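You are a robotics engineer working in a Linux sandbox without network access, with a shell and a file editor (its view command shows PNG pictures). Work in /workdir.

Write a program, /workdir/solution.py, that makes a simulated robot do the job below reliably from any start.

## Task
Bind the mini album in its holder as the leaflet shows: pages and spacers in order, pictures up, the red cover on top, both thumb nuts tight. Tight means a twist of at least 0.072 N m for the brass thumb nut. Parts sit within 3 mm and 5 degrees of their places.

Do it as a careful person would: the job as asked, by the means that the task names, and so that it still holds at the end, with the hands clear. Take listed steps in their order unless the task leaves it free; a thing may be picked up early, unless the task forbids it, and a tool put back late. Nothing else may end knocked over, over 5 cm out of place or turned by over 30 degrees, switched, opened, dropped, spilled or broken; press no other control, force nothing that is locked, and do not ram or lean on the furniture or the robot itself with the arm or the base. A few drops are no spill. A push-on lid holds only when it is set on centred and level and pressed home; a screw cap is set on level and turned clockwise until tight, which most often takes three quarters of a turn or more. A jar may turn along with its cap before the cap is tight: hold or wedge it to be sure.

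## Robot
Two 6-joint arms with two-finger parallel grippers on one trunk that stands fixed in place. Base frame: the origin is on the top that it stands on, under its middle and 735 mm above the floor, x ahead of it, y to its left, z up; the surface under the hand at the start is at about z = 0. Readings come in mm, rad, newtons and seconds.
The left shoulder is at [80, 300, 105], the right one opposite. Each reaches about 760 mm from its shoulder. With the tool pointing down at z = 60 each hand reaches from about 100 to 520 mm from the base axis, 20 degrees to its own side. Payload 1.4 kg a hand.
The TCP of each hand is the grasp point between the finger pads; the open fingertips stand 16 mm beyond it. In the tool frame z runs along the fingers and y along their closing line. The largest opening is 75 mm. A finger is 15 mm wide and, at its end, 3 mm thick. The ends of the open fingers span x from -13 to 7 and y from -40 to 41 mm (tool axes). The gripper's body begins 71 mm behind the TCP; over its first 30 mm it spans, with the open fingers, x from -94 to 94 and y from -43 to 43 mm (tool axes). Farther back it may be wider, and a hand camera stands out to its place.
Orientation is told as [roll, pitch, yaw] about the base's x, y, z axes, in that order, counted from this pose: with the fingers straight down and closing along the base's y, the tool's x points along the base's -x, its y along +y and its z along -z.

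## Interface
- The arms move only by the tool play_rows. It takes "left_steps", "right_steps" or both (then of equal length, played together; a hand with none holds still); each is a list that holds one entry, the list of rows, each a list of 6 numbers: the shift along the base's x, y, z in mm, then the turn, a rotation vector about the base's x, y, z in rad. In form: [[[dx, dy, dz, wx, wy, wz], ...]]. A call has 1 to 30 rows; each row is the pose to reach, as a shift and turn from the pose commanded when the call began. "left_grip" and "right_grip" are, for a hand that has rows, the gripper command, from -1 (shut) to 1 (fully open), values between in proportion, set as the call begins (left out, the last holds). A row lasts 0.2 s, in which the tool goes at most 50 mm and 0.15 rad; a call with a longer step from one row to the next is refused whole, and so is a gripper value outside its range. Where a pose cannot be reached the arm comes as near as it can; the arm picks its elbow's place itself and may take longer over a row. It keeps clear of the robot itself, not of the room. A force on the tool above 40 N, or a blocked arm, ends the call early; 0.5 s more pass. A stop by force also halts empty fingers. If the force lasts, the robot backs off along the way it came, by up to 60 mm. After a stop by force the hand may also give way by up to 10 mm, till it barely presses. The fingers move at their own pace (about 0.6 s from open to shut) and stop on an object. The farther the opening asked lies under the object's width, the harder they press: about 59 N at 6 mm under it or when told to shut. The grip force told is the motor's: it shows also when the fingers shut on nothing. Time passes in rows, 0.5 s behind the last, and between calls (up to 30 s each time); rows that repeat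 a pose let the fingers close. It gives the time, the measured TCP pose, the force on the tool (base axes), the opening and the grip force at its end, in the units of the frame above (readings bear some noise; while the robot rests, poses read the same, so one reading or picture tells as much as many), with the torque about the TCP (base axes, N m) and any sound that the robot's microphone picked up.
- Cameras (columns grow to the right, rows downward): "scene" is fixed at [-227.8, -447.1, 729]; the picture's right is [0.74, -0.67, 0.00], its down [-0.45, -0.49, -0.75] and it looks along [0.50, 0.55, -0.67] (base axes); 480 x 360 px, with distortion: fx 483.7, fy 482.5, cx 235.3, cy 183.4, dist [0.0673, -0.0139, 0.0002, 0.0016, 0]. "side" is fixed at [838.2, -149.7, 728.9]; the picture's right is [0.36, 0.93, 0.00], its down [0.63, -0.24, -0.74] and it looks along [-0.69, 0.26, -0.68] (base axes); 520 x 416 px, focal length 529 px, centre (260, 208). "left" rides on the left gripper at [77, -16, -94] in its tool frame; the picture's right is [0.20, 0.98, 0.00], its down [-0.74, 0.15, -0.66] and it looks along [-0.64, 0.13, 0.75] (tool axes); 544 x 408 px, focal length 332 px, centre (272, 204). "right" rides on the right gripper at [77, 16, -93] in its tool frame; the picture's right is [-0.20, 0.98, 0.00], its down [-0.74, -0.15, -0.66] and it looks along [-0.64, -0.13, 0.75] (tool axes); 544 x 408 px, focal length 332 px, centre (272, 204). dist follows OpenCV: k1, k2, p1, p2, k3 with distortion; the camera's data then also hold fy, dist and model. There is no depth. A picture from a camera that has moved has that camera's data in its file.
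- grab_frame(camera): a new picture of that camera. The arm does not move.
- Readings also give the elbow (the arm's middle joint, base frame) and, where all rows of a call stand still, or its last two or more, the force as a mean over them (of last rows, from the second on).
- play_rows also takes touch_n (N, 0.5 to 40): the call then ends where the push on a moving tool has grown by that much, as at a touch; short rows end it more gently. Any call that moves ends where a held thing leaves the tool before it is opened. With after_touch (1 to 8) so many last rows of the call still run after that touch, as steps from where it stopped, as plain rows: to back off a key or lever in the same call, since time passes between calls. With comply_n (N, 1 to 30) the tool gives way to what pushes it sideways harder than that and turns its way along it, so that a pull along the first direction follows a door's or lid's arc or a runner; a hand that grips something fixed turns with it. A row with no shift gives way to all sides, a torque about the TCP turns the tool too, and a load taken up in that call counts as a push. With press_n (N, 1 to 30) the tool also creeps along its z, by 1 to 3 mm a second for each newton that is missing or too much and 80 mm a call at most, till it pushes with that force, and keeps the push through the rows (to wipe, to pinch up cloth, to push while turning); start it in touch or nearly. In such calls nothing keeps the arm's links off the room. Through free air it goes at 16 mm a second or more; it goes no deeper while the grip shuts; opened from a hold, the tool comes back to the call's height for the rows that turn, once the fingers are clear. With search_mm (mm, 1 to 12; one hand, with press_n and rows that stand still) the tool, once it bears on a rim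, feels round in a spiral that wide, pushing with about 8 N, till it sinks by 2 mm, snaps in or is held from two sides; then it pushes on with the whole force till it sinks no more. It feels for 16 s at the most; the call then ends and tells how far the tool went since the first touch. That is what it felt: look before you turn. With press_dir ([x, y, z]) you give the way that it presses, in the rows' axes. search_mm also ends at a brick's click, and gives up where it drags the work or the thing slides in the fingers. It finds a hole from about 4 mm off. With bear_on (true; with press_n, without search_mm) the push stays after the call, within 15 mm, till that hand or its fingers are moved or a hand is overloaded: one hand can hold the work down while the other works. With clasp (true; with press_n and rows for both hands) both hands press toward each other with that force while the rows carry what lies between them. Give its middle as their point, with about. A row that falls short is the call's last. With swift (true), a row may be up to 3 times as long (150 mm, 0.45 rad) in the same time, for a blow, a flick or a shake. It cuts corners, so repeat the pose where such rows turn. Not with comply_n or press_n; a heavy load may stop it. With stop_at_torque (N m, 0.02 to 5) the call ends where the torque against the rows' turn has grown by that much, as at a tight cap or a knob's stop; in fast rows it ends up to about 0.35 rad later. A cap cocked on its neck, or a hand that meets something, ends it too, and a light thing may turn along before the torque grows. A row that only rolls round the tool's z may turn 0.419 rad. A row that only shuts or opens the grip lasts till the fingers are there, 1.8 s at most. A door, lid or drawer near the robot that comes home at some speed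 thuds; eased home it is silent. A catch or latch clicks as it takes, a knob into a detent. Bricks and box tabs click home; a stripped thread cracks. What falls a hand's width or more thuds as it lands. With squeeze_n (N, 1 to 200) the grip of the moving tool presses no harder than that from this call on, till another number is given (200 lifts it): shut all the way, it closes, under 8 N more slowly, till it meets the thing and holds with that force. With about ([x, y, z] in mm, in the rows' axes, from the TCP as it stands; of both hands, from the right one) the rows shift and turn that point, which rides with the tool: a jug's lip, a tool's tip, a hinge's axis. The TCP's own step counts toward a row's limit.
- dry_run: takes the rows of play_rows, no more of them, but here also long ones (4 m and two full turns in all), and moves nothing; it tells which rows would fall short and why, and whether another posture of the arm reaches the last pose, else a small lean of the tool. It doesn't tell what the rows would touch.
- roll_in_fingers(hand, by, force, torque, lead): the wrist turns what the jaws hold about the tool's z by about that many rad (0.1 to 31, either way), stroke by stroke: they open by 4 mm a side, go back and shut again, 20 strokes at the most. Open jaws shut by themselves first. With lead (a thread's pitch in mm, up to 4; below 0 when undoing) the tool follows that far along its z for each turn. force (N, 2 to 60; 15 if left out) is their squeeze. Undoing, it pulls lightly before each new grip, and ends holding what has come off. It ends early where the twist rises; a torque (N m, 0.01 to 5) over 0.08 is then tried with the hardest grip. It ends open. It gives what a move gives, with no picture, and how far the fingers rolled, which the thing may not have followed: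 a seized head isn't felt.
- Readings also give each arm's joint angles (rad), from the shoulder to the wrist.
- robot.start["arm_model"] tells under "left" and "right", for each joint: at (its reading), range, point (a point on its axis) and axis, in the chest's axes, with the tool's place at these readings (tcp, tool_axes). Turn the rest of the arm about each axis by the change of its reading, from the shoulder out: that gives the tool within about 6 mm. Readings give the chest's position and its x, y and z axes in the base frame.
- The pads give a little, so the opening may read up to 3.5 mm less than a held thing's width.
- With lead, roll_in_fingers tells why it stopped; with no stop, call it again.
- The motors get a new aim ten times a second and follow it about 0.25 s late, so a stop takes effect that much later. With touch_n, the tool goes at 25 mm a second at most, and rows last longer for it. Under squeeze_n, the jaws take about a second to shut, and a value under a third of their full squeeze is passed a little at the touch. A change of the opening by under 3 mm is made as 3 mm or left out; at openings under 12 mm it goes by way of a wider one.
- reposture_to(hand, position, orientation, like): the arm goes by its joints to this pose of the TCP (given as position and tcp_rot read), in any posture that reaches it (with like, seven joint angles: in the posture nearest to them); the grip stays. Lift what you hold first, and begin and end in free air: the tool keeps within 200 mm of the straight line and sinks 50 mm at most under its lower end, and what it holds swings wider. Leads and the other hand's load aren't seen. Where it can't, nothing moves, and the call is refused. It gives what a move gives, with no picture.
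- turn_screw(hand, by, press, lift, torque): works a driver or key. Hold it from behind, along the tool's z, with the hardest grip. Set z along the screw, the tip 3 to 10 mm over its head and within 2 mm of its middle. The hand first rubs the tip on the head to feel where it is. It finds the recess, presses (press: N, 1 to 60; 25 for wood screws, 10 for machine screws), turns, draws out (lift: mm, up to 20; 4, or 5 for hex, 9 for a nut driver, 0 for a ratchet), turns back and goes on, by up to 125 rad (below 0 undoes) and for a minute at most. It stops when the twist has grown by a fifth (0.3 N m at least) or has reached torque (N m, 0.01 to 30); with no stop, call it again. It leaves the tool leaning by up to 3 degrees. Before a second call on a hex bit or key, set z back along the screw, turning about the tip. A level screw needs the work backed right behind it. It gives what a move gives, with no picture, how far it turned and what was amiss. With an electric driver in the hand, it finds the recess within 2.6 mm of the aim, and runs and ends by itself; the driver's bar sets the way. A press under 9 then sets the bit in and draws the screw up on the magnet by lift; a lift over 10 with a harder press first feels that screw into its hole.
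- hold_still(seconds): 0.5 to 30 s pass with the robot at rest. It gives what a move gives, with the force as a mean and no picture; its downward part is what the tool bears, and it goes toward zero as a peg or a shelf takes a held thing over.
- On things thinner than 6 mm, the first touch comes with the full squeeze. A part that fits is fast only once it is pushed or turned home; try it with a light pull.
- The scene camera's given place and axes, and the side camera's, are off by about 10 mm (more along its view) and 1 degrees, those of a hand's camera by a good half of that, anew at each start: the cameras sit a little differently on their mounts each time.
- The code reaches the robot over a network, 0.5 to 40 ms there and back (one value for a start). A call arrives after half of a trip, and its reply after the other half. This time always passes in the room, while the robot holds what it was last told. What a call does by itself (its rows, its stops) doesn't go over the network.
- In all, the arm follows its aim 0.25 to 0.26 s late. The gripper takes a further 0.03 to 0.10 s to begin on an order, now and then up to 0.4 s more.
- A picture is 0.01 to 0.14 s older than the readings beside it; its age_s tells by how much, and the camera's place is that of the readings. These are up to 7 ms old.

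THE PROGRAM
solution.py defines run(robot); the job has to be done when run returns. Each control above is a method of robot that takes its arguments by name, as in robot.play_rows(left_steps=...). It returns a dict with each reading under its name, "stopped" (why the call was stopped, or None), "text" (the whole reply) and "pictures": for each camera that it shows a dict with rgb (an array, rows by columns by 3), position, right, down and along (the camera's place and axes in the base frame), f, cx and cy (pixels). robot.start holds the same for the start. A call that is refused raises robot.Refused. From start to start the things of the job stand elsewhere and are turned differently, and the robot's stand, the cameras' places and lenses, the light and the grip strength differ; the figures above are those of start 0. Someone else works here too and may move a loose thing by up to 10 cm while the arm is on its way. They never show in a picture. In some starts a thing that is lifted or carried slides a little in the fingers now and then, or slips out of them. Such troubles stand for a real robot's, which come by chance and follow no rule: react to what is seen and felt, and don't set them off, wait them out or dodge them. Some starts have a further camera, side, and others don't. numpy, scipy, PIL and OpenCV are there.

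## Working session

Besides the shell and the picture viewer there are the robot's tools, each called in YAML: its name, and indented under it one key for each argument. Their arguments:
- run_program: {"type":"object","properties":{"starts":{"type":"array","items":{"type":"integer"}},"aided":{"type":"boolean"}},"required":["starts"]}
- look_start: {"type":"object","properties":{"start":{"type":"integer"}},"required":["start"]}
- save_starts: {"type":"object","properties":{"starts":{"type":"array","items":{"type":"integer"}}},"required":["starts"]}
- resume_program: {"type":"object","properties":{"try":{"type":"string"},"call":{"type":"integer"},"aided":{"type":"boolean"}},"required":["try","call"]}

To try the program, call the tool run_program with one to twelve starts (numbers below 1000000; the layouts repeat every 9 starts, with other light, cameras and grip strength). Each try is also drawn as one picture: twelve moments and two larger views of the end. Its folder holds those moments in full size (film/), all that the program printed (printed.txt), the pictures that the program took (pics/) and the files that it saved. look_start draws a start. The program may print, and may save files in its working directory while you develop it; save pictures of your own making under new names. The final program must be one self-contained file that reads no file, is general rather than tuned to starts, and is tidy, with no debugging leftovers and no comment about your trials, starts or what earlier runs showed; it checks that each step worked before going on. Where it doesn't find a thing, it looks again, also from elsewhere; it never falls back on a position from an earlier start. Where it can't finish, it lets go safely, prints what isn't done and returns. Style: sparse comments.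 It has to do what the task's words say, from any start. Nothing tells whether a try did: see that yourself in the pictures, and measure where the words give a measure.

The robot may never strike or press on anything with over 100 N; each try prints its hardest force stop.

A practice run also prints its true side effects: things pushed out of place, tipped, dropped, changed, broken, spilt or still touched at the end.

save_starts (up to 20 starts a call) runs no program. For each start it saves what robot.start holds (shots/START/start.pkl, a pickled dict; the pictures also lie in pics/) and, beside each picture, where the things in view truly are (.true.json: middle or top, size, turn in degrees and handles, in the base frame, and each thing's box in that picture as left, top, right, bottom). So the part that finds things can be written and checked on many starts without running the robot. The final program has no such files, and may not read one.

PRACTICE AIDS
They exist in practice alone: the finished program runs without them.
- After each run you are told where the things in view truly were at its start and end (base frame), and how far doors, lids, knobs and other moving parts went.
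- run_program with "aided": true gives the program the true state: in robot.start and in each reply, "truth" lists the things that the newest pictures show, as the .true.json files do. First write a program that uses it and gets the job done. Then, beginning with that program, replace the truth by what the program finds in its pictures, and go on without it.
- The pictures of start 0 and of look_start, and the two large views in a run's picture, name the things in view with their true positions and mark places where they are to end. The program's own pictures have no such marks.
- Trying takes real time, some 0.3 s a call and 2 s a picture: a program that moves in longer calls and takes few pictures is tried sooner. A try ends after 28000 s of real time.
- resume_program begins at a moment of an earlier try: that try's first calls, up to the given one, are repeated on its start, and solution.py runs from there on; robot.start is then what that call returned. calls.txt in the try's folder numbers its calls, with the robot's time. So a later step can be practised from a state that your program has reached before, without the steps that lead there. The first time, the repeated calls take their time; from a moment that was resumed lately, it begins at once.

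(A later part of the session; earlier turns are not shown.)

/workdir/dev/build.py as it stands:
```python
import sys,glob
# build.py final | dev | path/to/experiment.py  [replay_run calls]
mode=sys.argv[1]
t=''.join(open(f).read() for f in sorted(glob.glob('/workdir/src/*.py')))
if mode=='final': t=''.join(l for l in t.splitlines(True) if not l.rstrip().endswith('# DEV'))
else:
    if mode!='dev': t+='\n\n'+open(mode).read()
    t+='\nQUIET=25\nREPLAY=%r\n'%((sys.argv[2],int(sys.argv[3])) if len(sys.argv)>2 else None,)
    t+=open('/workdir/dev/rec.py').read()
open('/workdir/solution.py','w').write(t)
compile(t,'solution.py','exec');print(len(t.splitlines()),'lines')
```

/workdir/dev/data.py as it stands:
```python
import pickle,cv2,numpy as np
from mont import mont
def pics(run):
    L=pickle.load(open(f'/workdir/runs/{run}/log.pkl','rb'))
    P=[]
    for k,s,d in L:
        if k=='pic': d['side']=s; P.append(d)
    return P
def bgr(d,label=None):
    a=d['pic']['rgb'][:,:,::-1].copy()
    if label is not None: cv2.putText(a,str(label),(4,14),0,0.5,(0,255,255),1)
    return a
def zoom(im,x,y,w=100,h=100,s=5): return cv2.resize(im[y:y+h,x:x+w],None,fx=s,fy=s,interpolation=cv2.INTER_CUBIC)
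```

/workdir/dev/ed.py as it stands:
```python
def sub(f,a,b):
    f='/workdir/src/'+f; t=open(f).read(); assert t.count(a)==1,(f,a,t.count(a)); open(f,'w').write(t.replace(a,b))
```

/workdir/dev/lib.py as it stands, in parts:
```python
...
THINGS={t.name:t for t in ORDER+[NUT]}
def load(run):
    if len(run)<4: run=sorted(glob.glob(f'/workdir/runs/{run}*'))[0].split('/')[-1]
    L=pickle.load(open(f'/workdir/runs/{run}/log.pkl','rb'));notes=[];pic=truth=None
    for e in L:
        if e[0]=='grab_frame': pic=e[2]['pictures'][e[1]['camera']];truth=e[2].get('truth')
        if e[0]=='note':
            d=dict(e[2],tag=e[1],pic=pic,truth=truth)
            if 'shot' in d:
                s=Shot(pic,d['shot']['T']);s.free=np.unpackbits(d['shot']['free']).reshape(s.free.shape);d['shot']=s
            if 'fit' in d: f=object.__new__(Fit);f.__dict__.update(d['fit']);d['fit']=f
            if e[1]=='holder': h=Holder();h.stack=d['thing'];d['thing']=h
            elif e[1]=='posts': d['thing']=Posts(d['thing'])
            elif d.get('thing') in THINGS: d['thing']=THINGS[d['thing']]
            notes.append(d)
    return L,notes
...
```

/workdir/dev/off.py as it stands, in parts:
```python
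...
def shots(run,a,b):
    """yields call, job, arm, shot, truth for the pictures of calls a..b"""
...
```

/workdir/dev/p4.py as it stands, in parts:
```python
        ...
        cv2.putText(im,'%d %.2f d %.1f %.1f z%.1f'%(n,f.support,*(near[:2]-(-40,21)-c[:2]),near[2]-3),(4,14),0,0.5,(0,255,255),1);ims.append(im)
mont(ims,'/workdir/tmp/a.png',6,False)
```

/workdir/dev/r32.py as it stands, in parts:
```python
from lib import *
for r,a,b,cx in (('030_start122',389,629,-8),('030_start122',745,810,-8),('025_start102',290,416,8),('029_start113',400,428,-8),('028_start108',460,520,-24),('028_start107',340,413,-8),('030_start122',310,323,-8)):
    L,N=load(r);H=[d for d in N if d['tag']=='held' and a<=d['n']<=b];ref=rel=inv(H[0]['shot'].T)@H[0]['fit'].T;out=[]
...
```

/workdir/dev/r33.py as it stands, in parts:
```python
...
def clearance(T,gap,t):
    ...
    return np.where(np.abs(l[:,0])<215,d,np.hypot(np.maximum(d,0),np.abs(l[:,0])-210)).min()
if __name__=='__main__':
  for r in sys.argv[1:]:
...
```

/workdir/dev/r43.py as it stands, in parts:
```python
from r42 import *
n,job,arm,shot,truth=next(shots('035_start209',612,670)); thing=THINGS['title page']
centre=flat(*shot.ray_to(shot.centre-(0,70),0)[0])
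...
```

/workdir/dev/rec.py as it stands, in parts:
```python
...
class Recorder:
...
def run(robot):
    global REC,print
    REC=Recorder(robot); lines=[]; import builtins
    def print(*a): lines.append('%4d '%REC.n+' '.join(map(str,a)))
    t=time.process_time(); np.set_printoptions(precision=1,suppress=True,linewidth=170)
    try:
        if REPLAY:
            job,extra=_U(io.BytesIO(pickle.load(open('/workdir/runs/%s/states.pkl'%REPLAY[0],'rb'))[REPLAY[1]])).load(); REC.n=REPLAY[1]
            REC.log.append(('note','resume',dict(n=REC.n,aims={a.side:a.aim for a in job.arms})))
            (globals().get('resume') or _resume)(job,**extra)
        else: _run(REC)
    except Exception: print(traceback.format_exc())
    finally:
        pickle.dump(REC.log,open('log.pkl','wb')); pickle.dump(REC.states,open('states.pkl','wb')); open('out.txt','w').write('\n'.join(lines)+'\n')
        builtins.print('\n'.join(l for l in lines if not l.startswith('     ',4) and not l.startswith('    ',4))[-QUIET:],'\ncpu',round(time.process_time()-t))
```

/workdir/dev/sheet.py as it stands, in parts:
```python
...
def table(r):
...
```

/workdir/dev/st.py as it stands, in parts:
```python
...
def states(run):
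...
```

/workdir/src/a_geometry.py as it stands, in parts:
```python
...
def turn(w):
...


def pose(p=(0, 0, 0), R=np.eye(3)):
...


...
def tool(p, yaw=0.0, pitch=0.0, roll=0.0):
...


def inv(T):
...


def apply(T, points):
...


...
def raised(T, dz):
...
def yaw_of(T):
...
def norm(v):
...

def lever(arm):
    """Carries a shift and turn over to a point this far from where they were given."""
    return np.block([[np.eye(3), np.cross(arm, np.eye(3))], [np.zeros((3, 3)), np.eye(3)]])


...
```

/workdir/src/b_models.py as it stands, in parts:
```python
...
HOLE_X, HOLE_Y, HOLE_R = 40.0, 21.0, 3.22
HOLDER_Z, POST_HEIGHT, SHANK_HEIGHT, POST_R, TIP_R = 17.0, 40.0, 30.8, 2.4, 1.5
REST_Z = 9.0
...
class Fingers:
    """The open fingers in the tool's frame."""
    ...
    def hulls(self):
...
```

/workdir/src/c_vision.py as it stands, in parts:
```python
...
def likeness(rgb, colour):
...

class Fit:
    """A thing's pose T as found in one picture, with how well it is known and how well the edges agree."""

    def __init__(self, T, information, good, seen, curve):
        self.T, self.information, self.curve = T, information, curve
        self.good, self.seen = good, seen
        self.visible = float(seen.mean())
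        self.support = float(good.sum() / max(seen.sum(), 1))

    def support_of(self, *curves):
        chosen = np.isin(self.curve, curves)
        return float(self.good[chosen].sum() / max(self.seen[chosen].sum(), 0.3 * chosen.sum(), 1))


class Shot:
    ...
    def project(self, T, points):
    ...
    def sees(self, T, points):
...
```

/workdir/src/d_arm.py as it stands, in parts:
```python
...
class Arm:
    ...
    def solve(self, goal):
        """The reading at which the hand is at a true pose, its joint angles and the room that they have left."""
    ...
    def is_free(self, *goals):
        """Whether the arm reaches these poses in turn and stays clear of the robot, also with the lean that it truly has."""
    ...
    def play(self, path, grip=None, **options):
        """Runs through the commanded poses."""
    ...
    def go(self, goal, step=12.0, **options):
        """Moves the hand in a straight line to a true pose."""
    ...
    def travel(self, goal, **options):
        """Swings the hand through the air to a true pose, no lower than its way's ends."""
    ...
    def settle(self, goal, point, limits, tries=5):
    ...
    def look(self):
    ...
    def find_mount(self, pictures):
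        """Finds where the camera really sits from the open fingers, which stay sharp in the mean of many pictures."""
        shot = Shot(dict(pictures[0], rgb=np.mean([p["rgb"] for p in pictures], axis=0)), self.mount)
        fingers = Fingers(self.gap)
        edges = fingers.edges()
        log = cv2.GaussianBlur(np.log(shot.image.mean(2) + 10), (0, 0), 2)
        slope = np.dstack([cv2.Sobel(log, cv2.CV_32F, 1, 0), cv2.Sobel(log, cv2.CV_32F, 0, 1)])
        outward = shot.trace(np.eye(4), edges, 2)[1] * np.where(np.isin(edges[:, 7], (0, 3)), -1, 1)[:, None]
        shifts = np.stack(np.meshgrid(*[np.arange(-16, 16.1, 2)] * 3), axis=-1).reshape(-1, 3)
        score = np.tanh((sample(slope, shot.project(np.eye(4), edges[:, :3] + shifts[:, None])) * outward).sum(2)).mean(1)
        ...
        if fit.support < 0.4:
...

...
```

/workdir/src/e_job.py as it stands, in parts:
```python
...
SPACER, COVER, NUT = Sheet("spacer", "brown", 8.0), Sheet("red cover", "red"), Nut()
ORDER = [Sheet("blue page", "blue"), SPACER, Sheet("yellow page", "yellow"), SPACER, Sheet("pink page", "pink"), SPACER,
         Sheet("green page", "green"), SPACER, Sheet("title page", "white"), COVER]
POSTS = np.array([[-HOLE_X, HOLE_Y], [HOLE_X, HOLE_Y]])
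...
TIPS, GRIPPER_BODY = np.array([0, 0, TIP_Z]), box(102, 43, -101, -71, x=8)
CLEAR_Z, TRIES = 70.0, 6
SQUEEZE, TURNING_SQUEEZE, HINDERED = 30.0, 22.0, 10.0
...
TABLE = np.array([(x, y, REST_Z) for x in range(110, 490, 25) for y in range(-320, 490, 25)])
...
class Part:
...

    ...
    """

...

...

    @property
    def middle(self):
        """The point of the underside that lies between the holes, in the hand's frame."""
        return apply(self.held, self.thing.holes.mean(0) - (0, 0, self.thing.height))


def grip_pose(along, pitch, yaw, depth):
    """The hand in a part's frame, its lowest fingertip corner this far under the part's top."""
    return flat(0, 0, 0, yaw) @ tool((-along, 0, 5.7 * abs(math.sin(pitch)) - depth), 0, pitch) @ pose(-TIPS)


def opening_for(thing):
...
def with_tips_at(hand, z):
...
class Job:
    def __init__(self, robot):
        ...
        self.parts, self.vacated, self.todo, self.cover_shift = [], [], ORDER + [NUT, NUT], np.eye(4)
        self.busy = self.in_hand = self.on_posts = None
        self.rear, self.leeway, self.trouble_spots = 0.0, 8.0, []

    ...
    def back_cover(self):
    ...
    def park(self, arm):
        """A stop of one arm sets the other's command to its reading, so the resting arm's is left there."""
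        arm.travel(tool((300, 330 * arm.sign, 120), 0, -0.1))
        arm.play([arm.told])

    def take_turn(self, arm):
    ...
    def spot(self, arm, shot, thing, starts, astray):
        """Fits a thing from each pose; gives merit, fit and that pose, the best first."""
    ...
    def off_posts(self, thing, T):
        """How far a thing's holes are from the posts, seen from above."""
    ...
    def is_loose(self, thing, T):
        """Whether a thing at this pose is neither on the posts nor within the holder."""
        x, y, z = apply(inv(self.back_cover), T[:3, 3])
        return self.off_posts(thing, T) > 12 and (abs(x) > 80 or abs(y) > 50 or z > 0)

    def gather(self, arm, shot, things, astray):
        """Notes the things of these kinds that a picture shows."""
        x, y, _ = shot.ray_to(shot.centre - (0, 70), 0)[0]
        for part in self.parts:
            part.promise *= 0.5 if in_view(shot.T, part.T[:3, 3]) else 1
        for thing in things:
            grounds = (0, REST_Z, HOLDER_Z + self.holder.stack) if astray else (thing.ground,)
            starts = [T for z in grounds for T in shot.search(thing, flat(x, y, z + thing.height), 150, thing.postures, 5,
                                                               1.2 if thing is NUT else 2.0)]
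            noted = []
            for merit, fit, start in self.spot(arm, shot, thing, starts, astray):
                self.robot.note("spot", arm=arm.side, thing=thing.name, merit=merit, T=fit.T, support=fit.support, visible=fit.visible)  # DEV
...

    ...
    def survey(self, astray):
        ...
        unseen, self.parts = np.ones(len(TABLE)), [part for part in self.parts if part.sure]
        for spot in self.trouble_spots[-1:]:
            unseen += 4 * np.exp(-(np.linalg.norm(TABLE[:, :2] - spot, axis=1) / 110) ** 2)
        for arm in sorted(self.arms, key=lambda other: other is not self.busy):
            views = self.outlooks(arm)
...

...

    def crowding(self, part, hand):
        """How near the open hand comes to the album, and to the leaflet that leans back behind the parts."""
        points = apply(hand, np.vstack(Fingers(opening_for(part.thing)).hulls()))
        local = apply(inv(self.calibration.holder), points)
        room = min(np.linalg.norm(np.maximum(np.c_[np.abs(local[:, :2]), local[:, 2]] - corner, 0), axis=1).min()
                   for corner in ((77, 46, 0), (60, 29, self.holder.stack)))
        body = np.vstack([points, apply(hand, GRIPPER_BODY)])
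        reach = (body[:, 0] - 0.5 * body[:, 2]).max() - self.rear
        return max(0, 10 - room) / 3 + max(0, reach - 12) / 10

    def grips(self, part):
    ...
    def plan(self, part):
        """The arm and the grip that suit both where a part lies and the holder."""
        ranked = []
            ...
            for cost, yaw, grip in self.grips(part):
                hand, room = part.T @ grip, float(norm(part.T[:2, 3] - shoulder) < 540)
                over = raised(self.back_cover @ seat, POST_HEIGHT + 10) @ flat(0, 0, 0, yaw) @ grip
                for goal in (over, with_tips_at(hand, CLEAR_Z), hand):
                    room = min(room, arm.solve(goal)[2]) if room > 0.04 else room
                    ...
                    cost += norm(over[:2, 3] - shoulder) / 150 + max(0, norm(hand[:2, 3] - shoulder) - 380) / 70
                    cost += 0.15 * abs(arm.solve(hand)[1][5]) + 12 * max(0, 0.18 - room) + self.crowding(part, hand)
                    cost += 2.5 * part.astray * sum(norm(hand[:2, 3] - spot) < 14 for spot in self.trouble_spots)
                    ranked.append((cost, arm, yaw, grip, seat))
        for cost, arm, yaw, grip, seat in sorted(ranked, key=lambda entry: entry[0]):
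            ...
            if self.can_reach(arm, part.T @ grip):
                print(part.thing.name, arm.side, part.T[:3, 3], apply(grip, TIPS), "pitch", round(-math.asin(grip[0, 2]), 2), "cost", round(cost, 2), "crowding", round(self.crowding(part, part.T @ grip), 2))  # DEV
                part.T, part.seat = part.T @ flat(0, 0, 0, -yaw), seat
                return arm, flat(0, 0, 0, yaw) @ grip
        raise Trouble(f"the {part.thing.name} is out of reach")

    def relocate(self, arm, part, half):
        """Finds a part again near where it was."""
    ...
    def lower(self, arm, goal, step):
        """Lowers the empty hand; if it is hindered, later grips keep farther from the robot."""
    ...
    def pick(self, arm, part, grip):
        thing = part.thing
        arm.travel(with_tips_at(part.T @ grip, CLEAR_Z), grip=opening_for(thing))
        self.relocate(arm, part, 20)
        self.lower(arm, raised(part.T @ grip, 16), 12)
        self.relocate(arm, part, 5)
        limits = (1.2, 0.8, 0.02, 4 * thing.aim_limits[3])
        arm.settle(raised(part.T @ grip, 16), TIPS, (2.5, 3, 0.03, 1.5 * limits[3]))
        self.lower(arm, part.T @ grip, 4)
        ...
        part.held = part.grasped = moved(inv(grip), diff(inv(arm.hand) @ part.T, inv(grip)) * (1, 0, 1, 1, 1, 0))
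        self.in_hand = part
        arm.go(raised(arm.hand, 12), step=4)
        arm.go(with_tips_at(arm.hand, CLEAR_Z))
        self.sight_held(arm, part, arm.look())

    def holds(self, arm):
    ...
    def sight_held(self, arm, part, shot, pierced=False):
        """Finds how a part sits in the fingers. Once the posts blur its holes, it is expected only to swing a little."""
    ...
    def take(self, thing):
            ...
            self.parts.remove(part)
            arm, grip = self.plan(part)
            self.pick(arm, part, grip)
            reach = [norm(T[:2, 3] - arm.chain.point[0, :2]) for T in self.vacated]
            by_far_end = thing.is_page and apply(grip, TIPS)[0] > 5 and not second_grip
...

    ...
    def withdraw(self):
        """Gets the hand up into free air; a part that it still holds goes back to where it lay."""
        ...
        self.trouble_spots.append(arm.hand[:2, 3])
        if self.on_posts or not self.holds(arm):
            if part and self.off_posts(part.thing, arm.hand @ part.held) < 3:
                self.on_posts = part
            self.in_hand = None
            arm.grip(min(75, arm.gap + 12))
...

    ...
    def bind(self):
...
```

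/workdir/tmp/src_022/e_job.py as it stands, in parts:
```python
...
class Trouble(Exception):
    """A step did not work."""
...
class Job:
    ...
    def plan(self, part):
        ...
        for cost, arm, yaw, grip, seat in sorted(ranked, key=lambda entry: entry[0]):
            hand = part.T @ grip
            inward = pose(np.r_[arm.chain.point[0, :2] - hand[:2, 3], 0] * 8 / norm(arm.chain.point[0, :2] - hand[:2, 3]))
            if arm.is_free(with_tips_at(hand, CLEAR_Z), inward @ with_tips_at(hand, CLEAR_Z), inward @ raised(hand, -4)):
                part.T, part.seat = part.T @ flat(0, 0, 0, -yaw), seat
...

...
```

```bash
cd /workdir/dev && cp ../tmp/src_032/c_vision.py ../src/c_vision.py && cp ../tmp/src_032/a_geometry.py ../tmp/src_032/b_models.py ../tmp/src_032/e_job.py ../src/ && python3 - <<'EOF'
from ed import sub
sub('e_job.py','''        arm.travel(tool((300, 330 * arm.sign, 120), 0, -0.1))
''','''        """A stop of one arm sets the other's command to its reading, so the resting arm's is left there."""
        arm.travel(tool((300, 330 * arm.sign, 120), 0, -0.1))
        arm.play([arm.told])
''')
sub('a_geometry.py','''def lever(arm):''','''def grid(*axes):
    return np.stack(np.meshgrid(*axes), axis=-1).reshape(-1, len(axes))


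def lever(arm):''')
sub('d_arm.py','np.stack(np.meshgrid(*[np.arange(-16, 16.1, 2)] * 3), axis=-1).reshape(-1, 3)','grid(*[np.arange(-16, 16.1, 2)] * 3)')
open('/workdir/src/c_vision.py','a').write('''
    def clues(self, colour, slack):
        """Maps of how well an edge in each of eight directions, and then the colour, shows within slack pixels."""
        log = cv2.GaussianBlur(np.log(self.image + 30), (0, 0), 1.0)
        gx, gy = cv2.Sobel(log, cv2.CV_32F, 1, 0), cv2.Sobel(log, cv2.CV_32F, 0, 1)
        power, maps = (gx * gx + gy * gy).sum(2), []
        for angle in np.arange(8) * math.pi / 8:
            across = np.square(gy * math.cos(angle) - gx * math.sin(angle)).sum(2)
            edge = (across / (power + 1e-6)) ** 4 * power / (power + 0.1)
            maps.append(cv2.blur(cv2.dilate(cv2.blur(edge, (3, 3)), np.ones((slack, slack))), (slack, slack)))
        return np.where(self.free, np.array(maps + [likeness(self.image * self.balance, colour)]), 0.2)

    def best_shifts(self, thing, poses, shifts, slack):
        """Moves each pose by the shift that fits the picture best; gives them in order, the likeliest first."""
        maps, edges = self.clues(thing.colour, slack), thing.edges(np.array([0, 0, 1e4]))
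        edges, patch = edges[edges[:, 2] > -2][::5], thing.patch[::5]
        weights = np.r_[np.full(len(edges), 1 / len(edges)), np.full(len(patch), 0.3 / len(patch))]
        camera, found = inv(self.T), []
        for T in poses:
            du, dv = (self.project(T, edges[:, :3] + edges[:, 3:6]) - self.project(T, edges[:, :3])).T
            layers = np.r_[np.round(np.arctan2(dv, du) * 8 / math.pi).astype(int) % 8, [8] * len(patch)]
            x, y, z = apply(camera @ T, np.vstack([edges[:, :3], patch])).T[:, None] + (camera[:3, :3] @ shifts.T)[..., None]
            cols, rows = ((a * self.f / z + c + 0.5).astype(int).clip(0, n - 1)
                          for a, c, n in zip((x, y), self.centre, maps.shape[:0:-1]))
            scores = maps[layers, rows, cols] @ weights
            found.append((scores.max(), pose(shifts[scores.argmax()]) @ T))
        return [T for _, T in sorted(found, key=lambda entry: -entry[0])]

    def search_leaning(self, thing, spot, count):
        """The likeliest poses of a sheet that lies at any tilt near a spot, its lowest corner about at that height."""
        rolls = np.arange(-1.2, 1.3, 0.2) if thing.is_page else np.arange(-1.6, 1.7, 0.4)
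        angles = grid(rolls, np.arange(-0.4, 0.5, 0.2), np.radians(np.arange(0, 360 if thing.is_page else 180, 4)))
        poses = [pose(spot, R) for R in Rotation.from_euler("xyz", angles).as_matrix()]
        poses = [raised(T, spot[2] - apply(T, thing.hull)[:, 2].min()) for T in poses]
        poses = [T for T in poses if apply(inv(T), self.T[:3, 3])[2] > 0.35 * norm(self.T[:3, 3] - T[:3, 3])]
        poses = self.best_shifts(thing, poses, grid(*[np.arange(-60, 61, 4)] * 2, [0]), 7)
        for keep, slack, size in ((150, 5, 1.0), (60, 3, 0.5)):
            turns = grid(*[(-1, 0, 1)] * 3) * (0.1 if thing.is_page else 0.2, 0.08, 0.02) * size
            poses = [T @ pose(R=turn(w)) for T in poses[:keep] for w in turns]
            shifts = grid(*[np.linspace(-1, 1, 5)] * 3) * (3, 3, 8) * size
            poses = self.best_shifts(thing, poses, shifts @ self.T[:3, :3].T, slack)
            poses = distinct(poses, 60)
        return poses[:count]
''')
sub('c_vision.py','''class Fit:''','''def distinct(poses, count):
    """The first poses of a list that differ from one another."""
    kept = []
    for T in poses:
        if len(kept) < count and all(np.abs((T - other)[:3] * (1, 1, 1, 0.02)).max() > 0.12 for other in kept):
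            kept.append(T)
    return kept


class Fit:''')
EOF
cat > r42.py <<'EOF'
from off import *
CASES=(('035_start209',612,670,'title page','title'),('029_start109',561,600,'spacer','spacer'),('029_start113',450,500,'spacer','spacer'),('030_start115',340,400,'yellow page','yellow'))
if __name__=='__main__':
  rng=np.random.default_rng(0)
  for run,a,b,name,key in CASES:
    thing=THINGS[name]; k=0
    for n,job,arm,shot,truth in shots(run,a,b):
        o=[t for t in truth or [] if key in t['name'] and (t.get('tilt') or 0)>10]
        if not o or not shot.sees(np.eye(4),np.array([o[0]['centre']]))[0]: continue
        t=time.time(); st=shot.search_leaning(thing,np.r_[o[0]['centre'][:2]+rng.uniform(-30,30,2),4],10); t1=time.time()-t
        r=job.spot(arm,shot,thing,st,True)
        print(run,n,'true',o[0]['centre'],o[0]['tilt'],'t',round(t1,1),round(time.time()-t,1),'|',' '.join('%.2f %s %d #%d'%(m,f.T[:3,3].round(0),math.degrees(math.acos(f.T[2,2])),[s is s0 for s in st].index(True)) for m,f,s0 in r[:2]),'vis %.2f'%r[0][1].visible,flush=True)
        k+=1
        if k>=4: break
EOF
timeout 500 python3 r42.py
```

```text
035_start209 616 true [216.0, 136.0, 19.0] 38 t 6.7 6.9 | 0.85 [232. 128.  12.] 35 #2 0.85 [228. 129.  20.] 37 #0 vis 1.00
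035_start209 624 true [216.0, 136.0, 19.0] 38 t 5.4 5.6 | 0.82 [245.  35.  29.] 47 #0 0.80 [238.  37.  31.] 46 #2 vis 1.00
035_start209 640 true [216.0, 136.0, 19.0] 38 t 5.0 5.2 | 0.98 [232. 128.  21.] 38 #0 0.92 [232. 129.  22.] 38 #3 vis 0.94
035_start209 645 true [216.0, 136.0, 19.0] 38 t 4.7 4.9 | 0.83 [225. 128.  15.] 36 #0 0.82 [226. 126.  20.] 37 #1 vis 0.59
029_start109 571 true [276.0, 145.0, 22.0] 22 t 1.8 2.0 | 0.96 [297. 149.   2.] 51 #6 0.95 [290. 140.  23.] 20 #3 vis 0.96
029_start109 577 true [276.0, 145.0, 22.0] 22 t 1.7 1.9 | 0.91 [288. 141.  22.] 21 #2 0.86 [290. 141.  21.] 19 #6 vis 1.00
029_start109 581 true [276.0, 145.0, 22.0] 22 t 1.9 2.0 | 0.88 [291. 142.  23.] 19 #0 0.88 [290. 143.  25.] 22 #1 vis 1.00
029_start109 585 true [276.0, 145.0, 22.0] 22 t 1.9 2.1 | 0.93 [288. 140.  23.] 21 #4 0.93 [288. 140.  22.] 19 #2 vis 1.00
029_start113 467 true [300.0, 203.0, 7.0] 43 t 1.8 2.0 | 0.86 [292. 200.  12.] 35 #9 0.85 [295. 197.   7.] 35 #7 vis 0.92
029_start113 471 true [300.0, 203.0, 7.0] 43 t 2.0 2.2 | 0.88 [295. 197.   8.] 41 #0 0.88 [294. 200.  11.] 43 #8 vis 1.00
029_start113 475 true [300.0, 203.0, 7.0] 43 t 1.8 2.0 | 0.91 [290. 205.  13.] 42 #2 0.89 [295. 196.   6.] 44 #3 vis 1.00
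029_start113 487 true [300.0, 203.0, 7.0] 43 t 2.2 2.4 | 0.88 [295. 202.  15.] 47 #8 0.88 [295. 201.  14.] 44 #1 vis 0.94
030_start115 348 true [281.0, 385.0, 26.0] 23 t 5.8 6.0 | 0.93 [272. 381.  26.] 22 #6 0.54 [247. 397.  21.] 54 #7 vis 0.56
030_start115 354 true [281.0, 385.0, 26.0] 23 t 4.6 4.8 | 0.92 [272. 381.  26.] 22 #4 0.91 [272. 380.  27.] 21 #9 vis 0.55
030_start115 360 true [281.0, 385.0, 26.0] 23 t 5.1 5.3 | 0.44 [227. 398.  20.] 44 #9 0.42 [270. 362.  34.] 78 #4 vis 0.86
030_start115 383 true [281.0, 385.0, 26.0] 23 t 5.0 5.2 | 0.94 [271. 380.  26.] 22 #9 0.56 [248. 397.  18.] 56 #1 vis 0.57
```

```bash
cd /workdir/dev && python3 - <<'EOF'
from ed import sub
E='e_job.py'
sub(E,'CLEAR_Z, TRIES = 70.0, 6','CLEAR_Z, TRIES = 70.0, 8')
sub(E,'''    @property
    def middle(self):''','''    @property
    def corners(self):
        return apply(self.T, self.thing.hull)

    def clear_over(self, hand):
        """A hand raised till it is clear of the part and would carry it over the posts."""
        z = self.corners[:, 2]
        return with_tips_at(hand, max(CLEAR_Z + max(0, apply(hand, TIPS)[2] - z.min()), z.max() + 20))

    @property
    def middle(self):''')
sub(E,'self.busy = self.in_hand = self.on_posts = None','self.busy = self.in_hand = self.on_posts = self.last_place = None')
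sub(E,'''        x, y, z = apply(inv(self.back_cover), T[:3, 3])
        return self.off_posts(thing, T) > 12 and (abs(x) > 80 or abs(y) > 50 or z > 0)
''','''        x, y, z = apply(inv(self.back_cover), T[:3, 3])
        if self.off_posts(thing, T) < 12:
            return thing is not NUT and z > self.holder.stack + 8
        return (abs(x) > 80 or abs(y) > 50 or z > 0) and apply(T, thing.hull)[:, 2].min() > -8

    def leaning(self, shot, thing):
        """Poses at any tilt that the next sheet may have where it was last handled."""
        if thing is NUT or thing is not self.todo[0] or self.last_place is None:
            return []
        spots = [np.r_[self.last_place, REST_Z / 2]]
        if norm(self.last_place - self.back_cover[:2, 3]) < 80:
            spots.append(np.r_[self.last_place, HOLDER_Z + self.holder.stack])
        return [T for spot in spots if shot.sees(np.eye(4), [spot])[0] for T in shot.search_leaning(thing, spot, 10)]
''')
sub(E,'"""Whether a thing at this pose is neither on the posts nor within the holder."""','"""Whether a thing at this pose is neither in the album nor within the holder or the table."""')
sub(E,'''            noted = []
            for merit, fit, start in self.spot(arm, shot, thing, starts, astray):''','''            noted = []
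            for merit, fit, start in self.spot(arm, shot, thing, starts + self.leaning(shot, thing), astray):''')
sub(E,'''        for spot in self.trouble_spots[-1:]:
            unseen += 4 * np.exp(-(np.linalg.norm(TABLE[:, :2] - spot, axis=1) / 110) ** 2)
''','''        if self.last_place is not None:
            unseen += 4 * np.exp(-(np.linalg.norm(TABLE[:, :2] - self.last_place, axis=1) / 110) ** 2)
''')
sub(E,'''    def crowding(self, part, hand):
        """How near the open hand comes to the album, and to the leaflet that leans back behind the parts."""
        points = apply(hand, np.vstack(Fingers(opening_for(part.thing)).hulls()))
        local = apply(inv(self.calibration.holder), points)
        room = min(np.linalg.norm(np.maximum(np.c_[np.abs(local[:, :2]), local[:, 2]] - corner, 0), axis=1).min()
                   for corner in ((77, 46, 0), (60, 29, self.holder.stack)))
        body = np.vstack([points, apply(hand, GRIPPER_BODY)])
        reach = (body[:, 0] - 0.5 * body[:, 2]).max() - self.rear
        return max(0, 10 - room) / 3 + max(0, reach - 12) / 10
''','''    def clearance(self, points):
        """How far these points stay from the holder, the stack and the posts."""
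        x, y, z = apply(inv(self.calibration.holder), points).T
        outside = ((np.abs(x) - 77, np.abs(y) - 46, z), (np.abs(x) - 60, np.abs(y) - 29, z - self.holder.stack),
                   (np.abs(np.abs(x) - HOLE_X) - 6, np.abs(y - HOLE_Y) - 4, z - POST_HEIGHT))
        return np.linalg.norm(np.maximum(outside, 0), axis=1).min()

    def crowding(self, hand, opening):
        """How near the hand comes to the album, and to the leaflet that leans back behind the parts."""
        fingers = apply(hand, np.vstack(Fingers(opening).hulls()))
        body = np.vstack([fingers, apply(hand, GRIPPER_BODY)])
        reach = (body[:, 0] - 0.5 * body[:, 2]).max() - self.rear
        return max(0, 10 - self.clearance(fingers)) / 3 + max(0, reach - 12) / 10

    def is_barred(self, part, hand):
        """Whether the album or the table keeps the fingers from closing on a sheet that lies astray."""
        if not part.astray or part.thing is NUT:
            return False
        fingers = apply(hand, np.vstack(Fingers(opening_for(part.thing)).hulls()))
        lowest = part.corners[:, 2].min()
        digs = lowest < REST_Z / 2 and fingers[:, 2].min() < lowest - 2.2
        return digs or part.T[2, 2] < 0.8 or self.clearance(fingers) < 1.5
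''')
sub(E,'''        """The arm and the grip that suit both where a part lies and the holder."""''','''        """The arm and the grip that suit both where a part lies and the holder, if there are any."""''')
sub(E,'''                hand, room = part.T @ grip, float(norm(part.T[:2, 3] - shoulder) < 540)
''','''                hand = part.T @ grip
                room = float(norm(part.T[:2, 3] - shoulder) < 540 and not self.is_barred(part, hand))
''')
sub(E,'for goal in (over, with_tips_at(hand, CLEAR_Z), hand):','for goal in (over, part.clear_over(hand), hand):')
sub(E,'''                    cost += 0.15 * abs(arm.solve(hand)[1][5]) + 12 * max(0, 0.18 - room) + self.crowding(part, hand)
''','''                    cost += 0.15 * abs(arm.solve(hand)[1][5]) + 12 * max(0, 0.18 - room)
                    cost += self.crowding(hand, opening_for(part.thing))
''')
sub(E,'round(self.crowding(part, part.T @ grip), 2))','round(self.crowding(part.T @ grip, opening_for(part.thing)), 2), "normal", part.T[:3, 2] * 100)')
sub(E,'''        raise Trouble(f"the {part.thing.name} is out of reach")
''','''        return None, None
''')
sub(E,'''        arm.travel(with_tips_at(part.T @ grip, CLEAR_Z), grip=opening_for(thing))
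        self.relocate(arm, part, 20)
        self.lower(arm, raised(part.T @ grip, 16), 12)
        self.relocate(arm, part, 5)
''','''        arm.travel(part.clear_over(part.T @ grip), grip=opening_for(thing))
        self.relocate(arm, part, 20)
        self.lower(arm, part.T @ raised(grip, 16), 12)
        self.relocate(arm, part, 5)
''')
sub(E,'arm.settle(raised(part.T @ grip, 16), TIPS,','arm.settle(part.T @ raised(grip, 16), TIPS,')
sub(E,'''        self.in_hand = part
        arm.go(raised(arm.hand, 12), step=4)
        arm.go(with_tips_at(arm.hand, CLEAR_Z))
        self.sight_held(arm, part, arm.look())
''','''        self.in_hand, above = part, part.clear_over(arm.hand)
        arm.go(raised(arm.hand, 12), step=4)
        arm.go(above)
        self.sight_held(arm, part, arm.look())

    def way_out(self, part):
        """The shortest shift that takes a sheet clear of the holder; of one that is clear, a shift down its slope."""
        holder = self.calibration.holder
        corners = apply(inv(holder), part.corners)
        length, way = min((side + 16 - (corners @ way).min(), way)
                          for side, way in ((77, (1, 0, 0)), (77, (-1, 0, 0)), (46, (0, 1, 0)), (46, (0, -1, 0))))
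        if length > 3:
            return length * holder[:3, :3] @ way
        across = part.T[:3, 1] * -np.sign(part.T[2, 1]) + part.T[:3, 2] * abs(part.T[2, 1])
        return 24 * np.r_[across[:2], 0] / norm(across[:2])

    def drag_free(self, part):
        """Presses the shut fingers on a sheet near its trailing edge and drags it along its way out."""
        way, edge = self.way_out(part), part.thing.half - 8 * part.T[2, 2]
        ranked = []
        for x, y, yaw in grid((-40, -20, 0, 20, 40), (-edge, edge), np.arange(8) * math.pi / 4):
            spot = apply(part.T, (x, y, 0))
            hand = tool(spot, math.atan2(way[1], way[0]) + yaw) @ pose(-TIPS)
            cost = spot @ way / norm(way) / 20 - spot[2] / 20 + abs(x) / 25 + 0.3 * abs(math.cos(yaw)) + self.crowding(hand, 0)
            ranked += [(cost + norm(spot[:2] - arm.chain.point[0, :2]) / 150, arm, hand) for arm in self.arms]
        for _, arm, hand in sorted(ranked, key=lambda entry: entry[0]):
            path = with_tips_at(hand, CLEAR_Z + 20), hand, with_tips_at(pose(way) @ hand, 0)
            if min(arm.solve(goal)[2] for goal in path) > 0.04:
                self.take_turn(arm)
                if arm.is_free(*path):
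                    break
        else:
            raise Trouble(f"the {part.thing.name} is out of reach")
        print("   drag", arm.side, part.T[:3, 3], "normal", part.T[:3, 2] * 100, "at", apply(hand, TIPS), "way", way, "yaw", yaw_of(hand))  # DEV
        arm.travel(path[0], grip=opening_for(part.thing))
        before = part.T
        self.relocate(arm, part, 12)
        spot = apply(part.T @ inv(before) @ hand, TIPS)
        hand = pose(spot - apply(hand, TIPS)) @ hand
        arm.go(raised(hand, 8), step=6, grip=0)
        arm.settle(raised(hand, 6), TIPS, (1.5, 2, 0.04, 0.1), 3)
        for share in np.r_[0, 0, np.linspace(0, 1, 2 + int(norm(way) / 4))]:
            depth = max(apply(arm.hand, TIPS)[2] - 5, -1)
            arm.go(with_tips_at(pose(share * way) @ hand, depth), step=3, unhindered=False)
            print("     dragging", apply(arm.hand, TIPS), arm.force)  # DEV
        self.last_place = part.T[:2, 3] + way[:2]
''')
sub(E,'''            arm, grip = self.plan(part)
            self.pick(arm, part, grip)
''','''            self.last_place = part.T[:2, 3]
            arm, grip = self.plan(part)
            if arm is None:
                if part.astray and thing is not NUT:
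                    self.drag_free(part)
                raise Trouble(f"the {thing.name} could not be gripped where it lay")
            self.pick(arm, part, grip)
''')
sub(E,'''        if self.on_posts or not self.holds(arm):
            if part and''','''        if self.on_posts or not self.holds(arm):
            if part:
                self.last_place = (arm.hand @ part.held)[:2, 3]
            if part and''')
EOF
cat > exp_r.py <<'EOF'
# practice only: resume an older checkpoint
def resume(job,trouble=False):
    job.__dict__.setdefault('last_place',None)
    if trouble: job.withdraw()
    job.todo=job.todo[:1]
    job.bind()
EOF
sed -i "s/\[-QUIET:\]/[-QUIET*20:]/" rec.py; python3 -c "
import pickle; print(sorted(pickle.load(open('/workdir/runs/035_start209/states.pkl','rb'))))"; cd .. && python3 dev/build.py dev/exp_r.py 035_start209 609
```

```text
[87, 146, 192, 236, 271, 306, 337, 380, 553, 609, 715, 811, 895, 987, 1087]
1624 lines
```

resume_program:
  try: "035_start209"
  call: 609
  aided: true

```text
start 209: the program ran to its end; ended at 1013 s after 206 calls; force stops 0; side effects: album page white is still touched; picture: runs/036_start209/film.png
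truly, at the start (base frame, mm): blue album page middle [164.0, -120.0, 12.0], turned -92.0 degrees; chipboard spacer middle [328.0, 215.0, 11.0], turned 11.0 degrees; yellow album page middle [218.0, 376.0, 12.0], turned -95.0 degrees; chipboard spacer middle [297.0, -86.0, 11.0], turned -25.0 degrees; pink album page middle [167.0, -32.0, 12.0], turned -92.0 degrees; chipboard spacer middle [373.0, 224.0, 11.0], turned 11.0 degrees; green album page middle [203.0, 201.0, 12.0], turned -95.0 degrees; chipboard spacer middle [339.0, -105.0, 11.0], turned -25.0 degrees; white title page middle [210.0, 288.0, 11.0], turned -95.0 degrees; album front cover middle [161.0, -208.0, 11.0], turned -92.0 degrees; brass thumb nut middle [352.0, 104.0, 6.0], turned -81.0 degrees; brass thumb nut middle [300.0, 14.0, 6.0], turned -84.0 degrees; spacer rest middle [350.0, 219.0, 5.0], turned 11.0 degrees; album leaflet middle [520.0, 190.0, 133.0], turned -93.0 degrees; letter t type block middle [549.0, -223.0, 12.0], turned 3.0 degrees; wood furniture strip middle [492.0, -155.0, 6.0], turned 90.0 degrees
truly, at the end (base frame, mm): blue album page middle [243.0, 84.0, 20.0], turned -90.0 degrees; chipboard spacer middle [243.0, 105.0, 27.0], turned 90.0 degrees; yellow album page middle [243.0, 84.0, 26.0], turned -90.0 degrees; chipboard spacer middle [243.0, 105.0, 39.0], turned -90.0 degrees; pink album page middle [242.0, 84.0, 32.0], turned -90.0 degrees; chipboard spacer middle [243.0, 105.0, 33.0], turned 90.0 degrees; green album page middle [243.0, 84.0, 38.0], turned -90.0 degrees; chipboard spacer middle [243.0, 105.0, 21.0], turned -90.0 degrees; white title page middle [217.0, 173.0, 9.0], turned -98.0 degrees; album front cover middle [161.0, -208.0, 11.0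], turned -92.0 degrees; brass thumb nut middle [352.0, 104.0, 6.0], turned -81.0 degrees; brass thumb nut middle [300.0, 14.0, 6.0], turned -84.0 degrees; album back cover middle [242.0, 85.0, 35.0], turned -90.0 degrees; page rest middle [217.0, 306.0, 5.0], turned -96.0 degrees; spacer rest middle [350.0, 219.0, 5.0], turned 11.0 degrees; spacer rest middle [318.0, -95.0, 5.0], turned -25.0 degrees

    ~~~~~~~~^^
  File "solution.py", line 1550, in bind
    self.attempt(self.add, self.todo[0])
    ~~~~~~~~~~~~^^^^^^^^^^^^^^^^^^^^^^^^
  File "solution.py", line 1533, in attempt
    return step(*arguments)
  File "solution.py", line 1501, in add
    arm, part = self.take(thing)
                ~~~~~~~~~^^^^^^^
  File "solution.py", line 1248, in take
    raise Trouble(f"the {thing.name} could not be gripped where it lay")
<run_path>.Trouble: the title page could not be gripped where it lay
 
cpu 108
```

```bash
cd /workdir; grep -v "view\|checkpoint\|^  File\|^    [a-z~]" runs/036_start209/out.txt | cut -c1-190 | head -70
```

```text
 626    drag left [227.4 125.9  20.7] normal [ 2.5 61.  79.2] at [186.9 109.3  34.7] way [ 1.5 36.3  0. ] yaw 0.744380724944477
 630      dragging [186.8 108.4  37.8] [-0.3  0.8  1.1]
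 631      dragging [187.9 108.   33.7] [-0.1  0.2  0.7]
 632      dragging [186.9 109.1  29. ] [ 0.2 -0.5  1.7]
 633      dragging [186.9 112.3  23.3] [-0.4 -1.8  1.6]
 634      dragging [187.7 114.   20.4] [-0.1 -2.8  3.2]
 635      dragging [188.4 114.3  20.2] [ 0.7 -2.5  4.1]
 636      dragging [189.  114.7  20.3] [ 0.5 -3.2  6.4]
 637      dragging [189.3 119.6  20. ] [ 0.3 -2.4  3.6]
 638      dragging [190.  123.8  19.9] [ 1.2 -3.8  3.8]
 639      dragging [190.3 125.1  19.4] [ 0.6 -2.8  5.8]
 640      dragging [190.5 130.5  19.2] [ 0.4 -3.9  2.6]
 641      dragging [191.2 134.2  18.6] [ 1.5 -2.8  3.8]
 642      dragging [191.2 138.5  18.1] [ 1.2 -2.8  2. ]
 642 Setback: the title page could not be gripped where it lay.
 654    drag left [233.  142.1  16.4] normal [ 0.1 13.5 99.1] at [235.9 162.8  13.6] way [ 1.2 29.5  0. ] yaw -0.041017438452971136
 658      dragging [235.7 163.2  16. ] [-0.8 -1.1  0.9]
 659      dragging [235.6 163.1  14.2] [ 0.9 -1.4  6.7]
 660      dragging [235.7 162.6  14.4] [1.4 0.6 7.3]
 661      dragging [236.5 163.8  14. ] [ 1.7 -2.8  8. ]
 662      dragging [236.7 164.1  13.8] [ 1.8 -4.5  7.9]
 663      dragging [236.9 166.6  13.3] [ 2.4 -3.7  4.6]
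 664      dragging [237.8 168.6  13.2] [ 0.9 -3.3  8.5]
 665      dragging [238.  170.8  12.7] [ 1.6 -2.8  4.9]
 666      dragging [233.5 184.5   7.8] [-0.4 -1.4  1.2]
 667      dragging [236.6 188.8   2.4] [-0.4 -1.2  1.6]
 668      dragging [236.9 190.    0.4] [ 1.8 -2.9  2.1]
 668 Setback: the title page could not be gripped where it lay.
 680    drag left [226.5 147.1  15.6] normal [-0.  12.3 99.2] at [225. 168.  13.] way [ 1.1 25.7  0. ] yaw -0.041017438452971136
 685      dragging [223.  166.2  14.7] [ 0.8 -0.7  0.7]
 686      dragging [223.1 165.7  14.2] [ 1.6 -1.2  7.3]
 687      dragging [223.5 165.7  14.2] [ 1.6 -1.3  7.8]
 688      dragging [223.6 166.   14.1] [ 2.8 -2.5  6.7]
 689      dragging [224.6 167.7  13.7] [ 2.1 -3.9  4.4]
 690      dragging [225.1 168.   13.7] [ 1.6 -2.9  7.8]
 691      dragging [225.5 171.2  13. ] [ 2.5 -3.4  5.4]
 692      dragging [225.3 173.7  12.9] [ 0.5 -2.6  5.9]
 693      dragging [225.6 177.   12.6] [ 1.6 -3.5  6.2]
 694      dragging [224.5 191.4   8.1] [ 0.6 -0.7  0.6]
 694 Setback: the title page could not be gripped where it lay.
 706    drag left [226.  148.   15.4] normal [ 0.3 12.2 99.3] at [227.6 127.2  18. ] way [ 1.  25.2  0. ] yaw -0.041017438452971136
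 710      dragging [227.8 126.7  22.2] [ 0.7 -0.1  2. ]
 711      dragging [228.5 127.   19.9] [ 1.1 -0.1  5. ]
 712      dragging [227.7 126.7  19.7] [1.8 1.2 7.5]
 713      dragging [228.8 127.5  19.6] [ 0.2 -1.3  7.6]
 714      dragging [229.5 128.3  19.3] [ 1.2 -2.9  4.9]
 715      dragging [229.4 129.4  19.3] [ 0.9 -2.6  6.3]
 716      dragging [230.2 129.5  19.1] [ 1.1 -4.2  6.3]
 717      dragging [229.4 137.5  18.1] [ 1.6 -3.6  3.4]
 718      dragging [229.6 138.3  18. ] [ 0.6 -2.9  7. ]
 719      dragging [230.2 143.2  17.2] [ 1.7 -4.5  4. ]
 719 Setback: the title page could not be gripped where it lay.
 731    drag left [227.8 150.5  15.1] normal [-0.5 12.1 99.3] at [229.4 129.6  17.7] way [ 0.9 22.5  0. ] yaw -0.041017438452971136
 736      dragging [226.7 128.5  21. ] [-0.5 -0.6  1.8]
 737      dragging [226.7 127.9  19.9] [-0.7  0.6  6.2]
 738      dragging [227.1 128.   19.8] [0.8 1.1 6.7]
 739      dragging [227.8 128.7  19.5] [ 2.1 -2.4  6.8]
 740      dragging [227.9 129.   19. ] [ 1.5 -3.9  4. ]
 741      dragging [229.2 132.   18.7] [ 3.1 -2.2  4. ]
 742      dragging [229.7 132.9  18.4] [ 1.3 -4.5  6.1]
 743      dragging [229.4 135.4  18.6] [ 2.  -4.2  6.9]
 744      dragging [230.1 138.2  18. ] [ 2.4 -4.8  5.6]
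 744 Setback: the title page could not be gripped where it lay.
 756    drag left [227.9 151.2  14.8] normal [-0.4 12.1 99.3] at [229.5 130.3  17.4] way [ 0.9 21.6  0. ] yaw -0.041017438452971136
 762      dragging [226.1 129.5  19.3] [ 2.6 -1.   2.5]
 763      dragging [226.3 129.6  19.3] [ 2.7  0.  10.2]
 764      dragging [226.5 129.8  19.3] [ 1.3 -0.5  8.8]
 765      dragging [227.4 130.5  18.9] [ 2.4 -3.3  8.2]
 766      dragging [227.7 130.7  18.9] [ 1.  -3.7  5.8]
 767      dragging [228.  131.3  18.8] [ 0.8 -4.5  6.9]
```

```bash
cd /workdir && grep -v "view\|checkpoint\|^  File\|^    [a-z~]\|dragging" runs/036_start209/out.txt | cut -c1-190 | tail -9; cd dev; python3 - <<'EOF'
from lib import *
L=pickle.load(open('/workdir/runs/036_start209/log.pkl','rb')); n=0; ims=[]; last=None
for e in L[1:]:
    if e[0]=='note':
        if e[1]=='resume': n=e[2]['n']
        continue
    n+=1
    if e[0]=='grab_frame':
        t=[(t['name'][:9],t['centre'],t['yaw'],t.get('tilt')) for t in e[2].get('truth',[]) if 'title' in t['name'] or t['name']=='page rest' and t['centre'][1]>0]
        if t!=last: print(n,t); last=t
        if n in (628,656,682,708,758,783) or 780<n<790: 
            im=cv2.resize(e[2]['pictures'][e[1]['camera']]['rgb'][:,:,::-1],(408,306)); cv2.putText(im,str(n),(5,18),0,.6,(0,255,255),2); ims.append(im)
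ims=ims[:6]
while len(ims)<6: ims.append(0*ims[0])
cv2.imwrite('/workdir/tmp/a.png',np.vstack([np.hstack(ims[:3]),np.hstack(ims[3:])]))
EOF
```

```text
 782    drag left [230.3 152.4  16.4] normal [ 0.5 11.5 99.3] at [231.5 131.5  18.8] way [ 0.8 19.2  0. ] yaw -0.041017438452971136
 794 Setback: the title page could not be gripped where it lay.
 806    drag left [235.3 163.3  10.9] normal [ -4.1 -23.3  97.2] at [231.5 143.1   5.9] way [0.4 9.9 0. ] yaw -0.041017438452971136
 815 Setback: the title page could not be gripped where it lay.
 815 Traceback (most recent call last):
    (globals().get('resume') or _resume)(job,**extra)
                ~~~~~~~~~^^^^^^^
<run_path>.Trouble: the title page could not be gripped where it lay

616 [('white tit', [216.0, 136.0, 19.0], -90.0, 38), ('page rest', [210.0, 289.0, 5.0], -95.0, 0)]
648 [('white tit', [219.0, 153.0, 15.0], -95.0, 8), ('page rest', [210.0, 299.0, 5.0], -94.0, 0)]
674 [('white tit', [212.0, 156.0, 15.0], -83.0, 7), ('page rest', [210.0, 300.0, 5.0], -94.0, 0)]
700 [('white tit', [212.0, 158.0, 15.0], -83.0, 7), ('page rest', [210.0, 300.0, 5.0], -94.0, 0)]
725 [('white tit', [213.0, 159.0, 15.0], -83.0, 7), ('page rest', [210.0, 299.0, 5.0], -94.0, 0)]
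750 [('white tit', [213.0, 159.0, 15.0], -83.0, 7), ('page rest', [210.0, 300.0, 5.0], -94.0, 0)]
776 [('white tit', [213.0, 161.0, 14.0], -84.0, 7), ('page rest', [210.0, 300.0, 5.0], -93.0, 0)]
800 [('white tit', [217.0, 173.0, 9.0], -98.0, 14), ('page rest', [217.0, 305.0, 5.0], -96.0, 0)]
```

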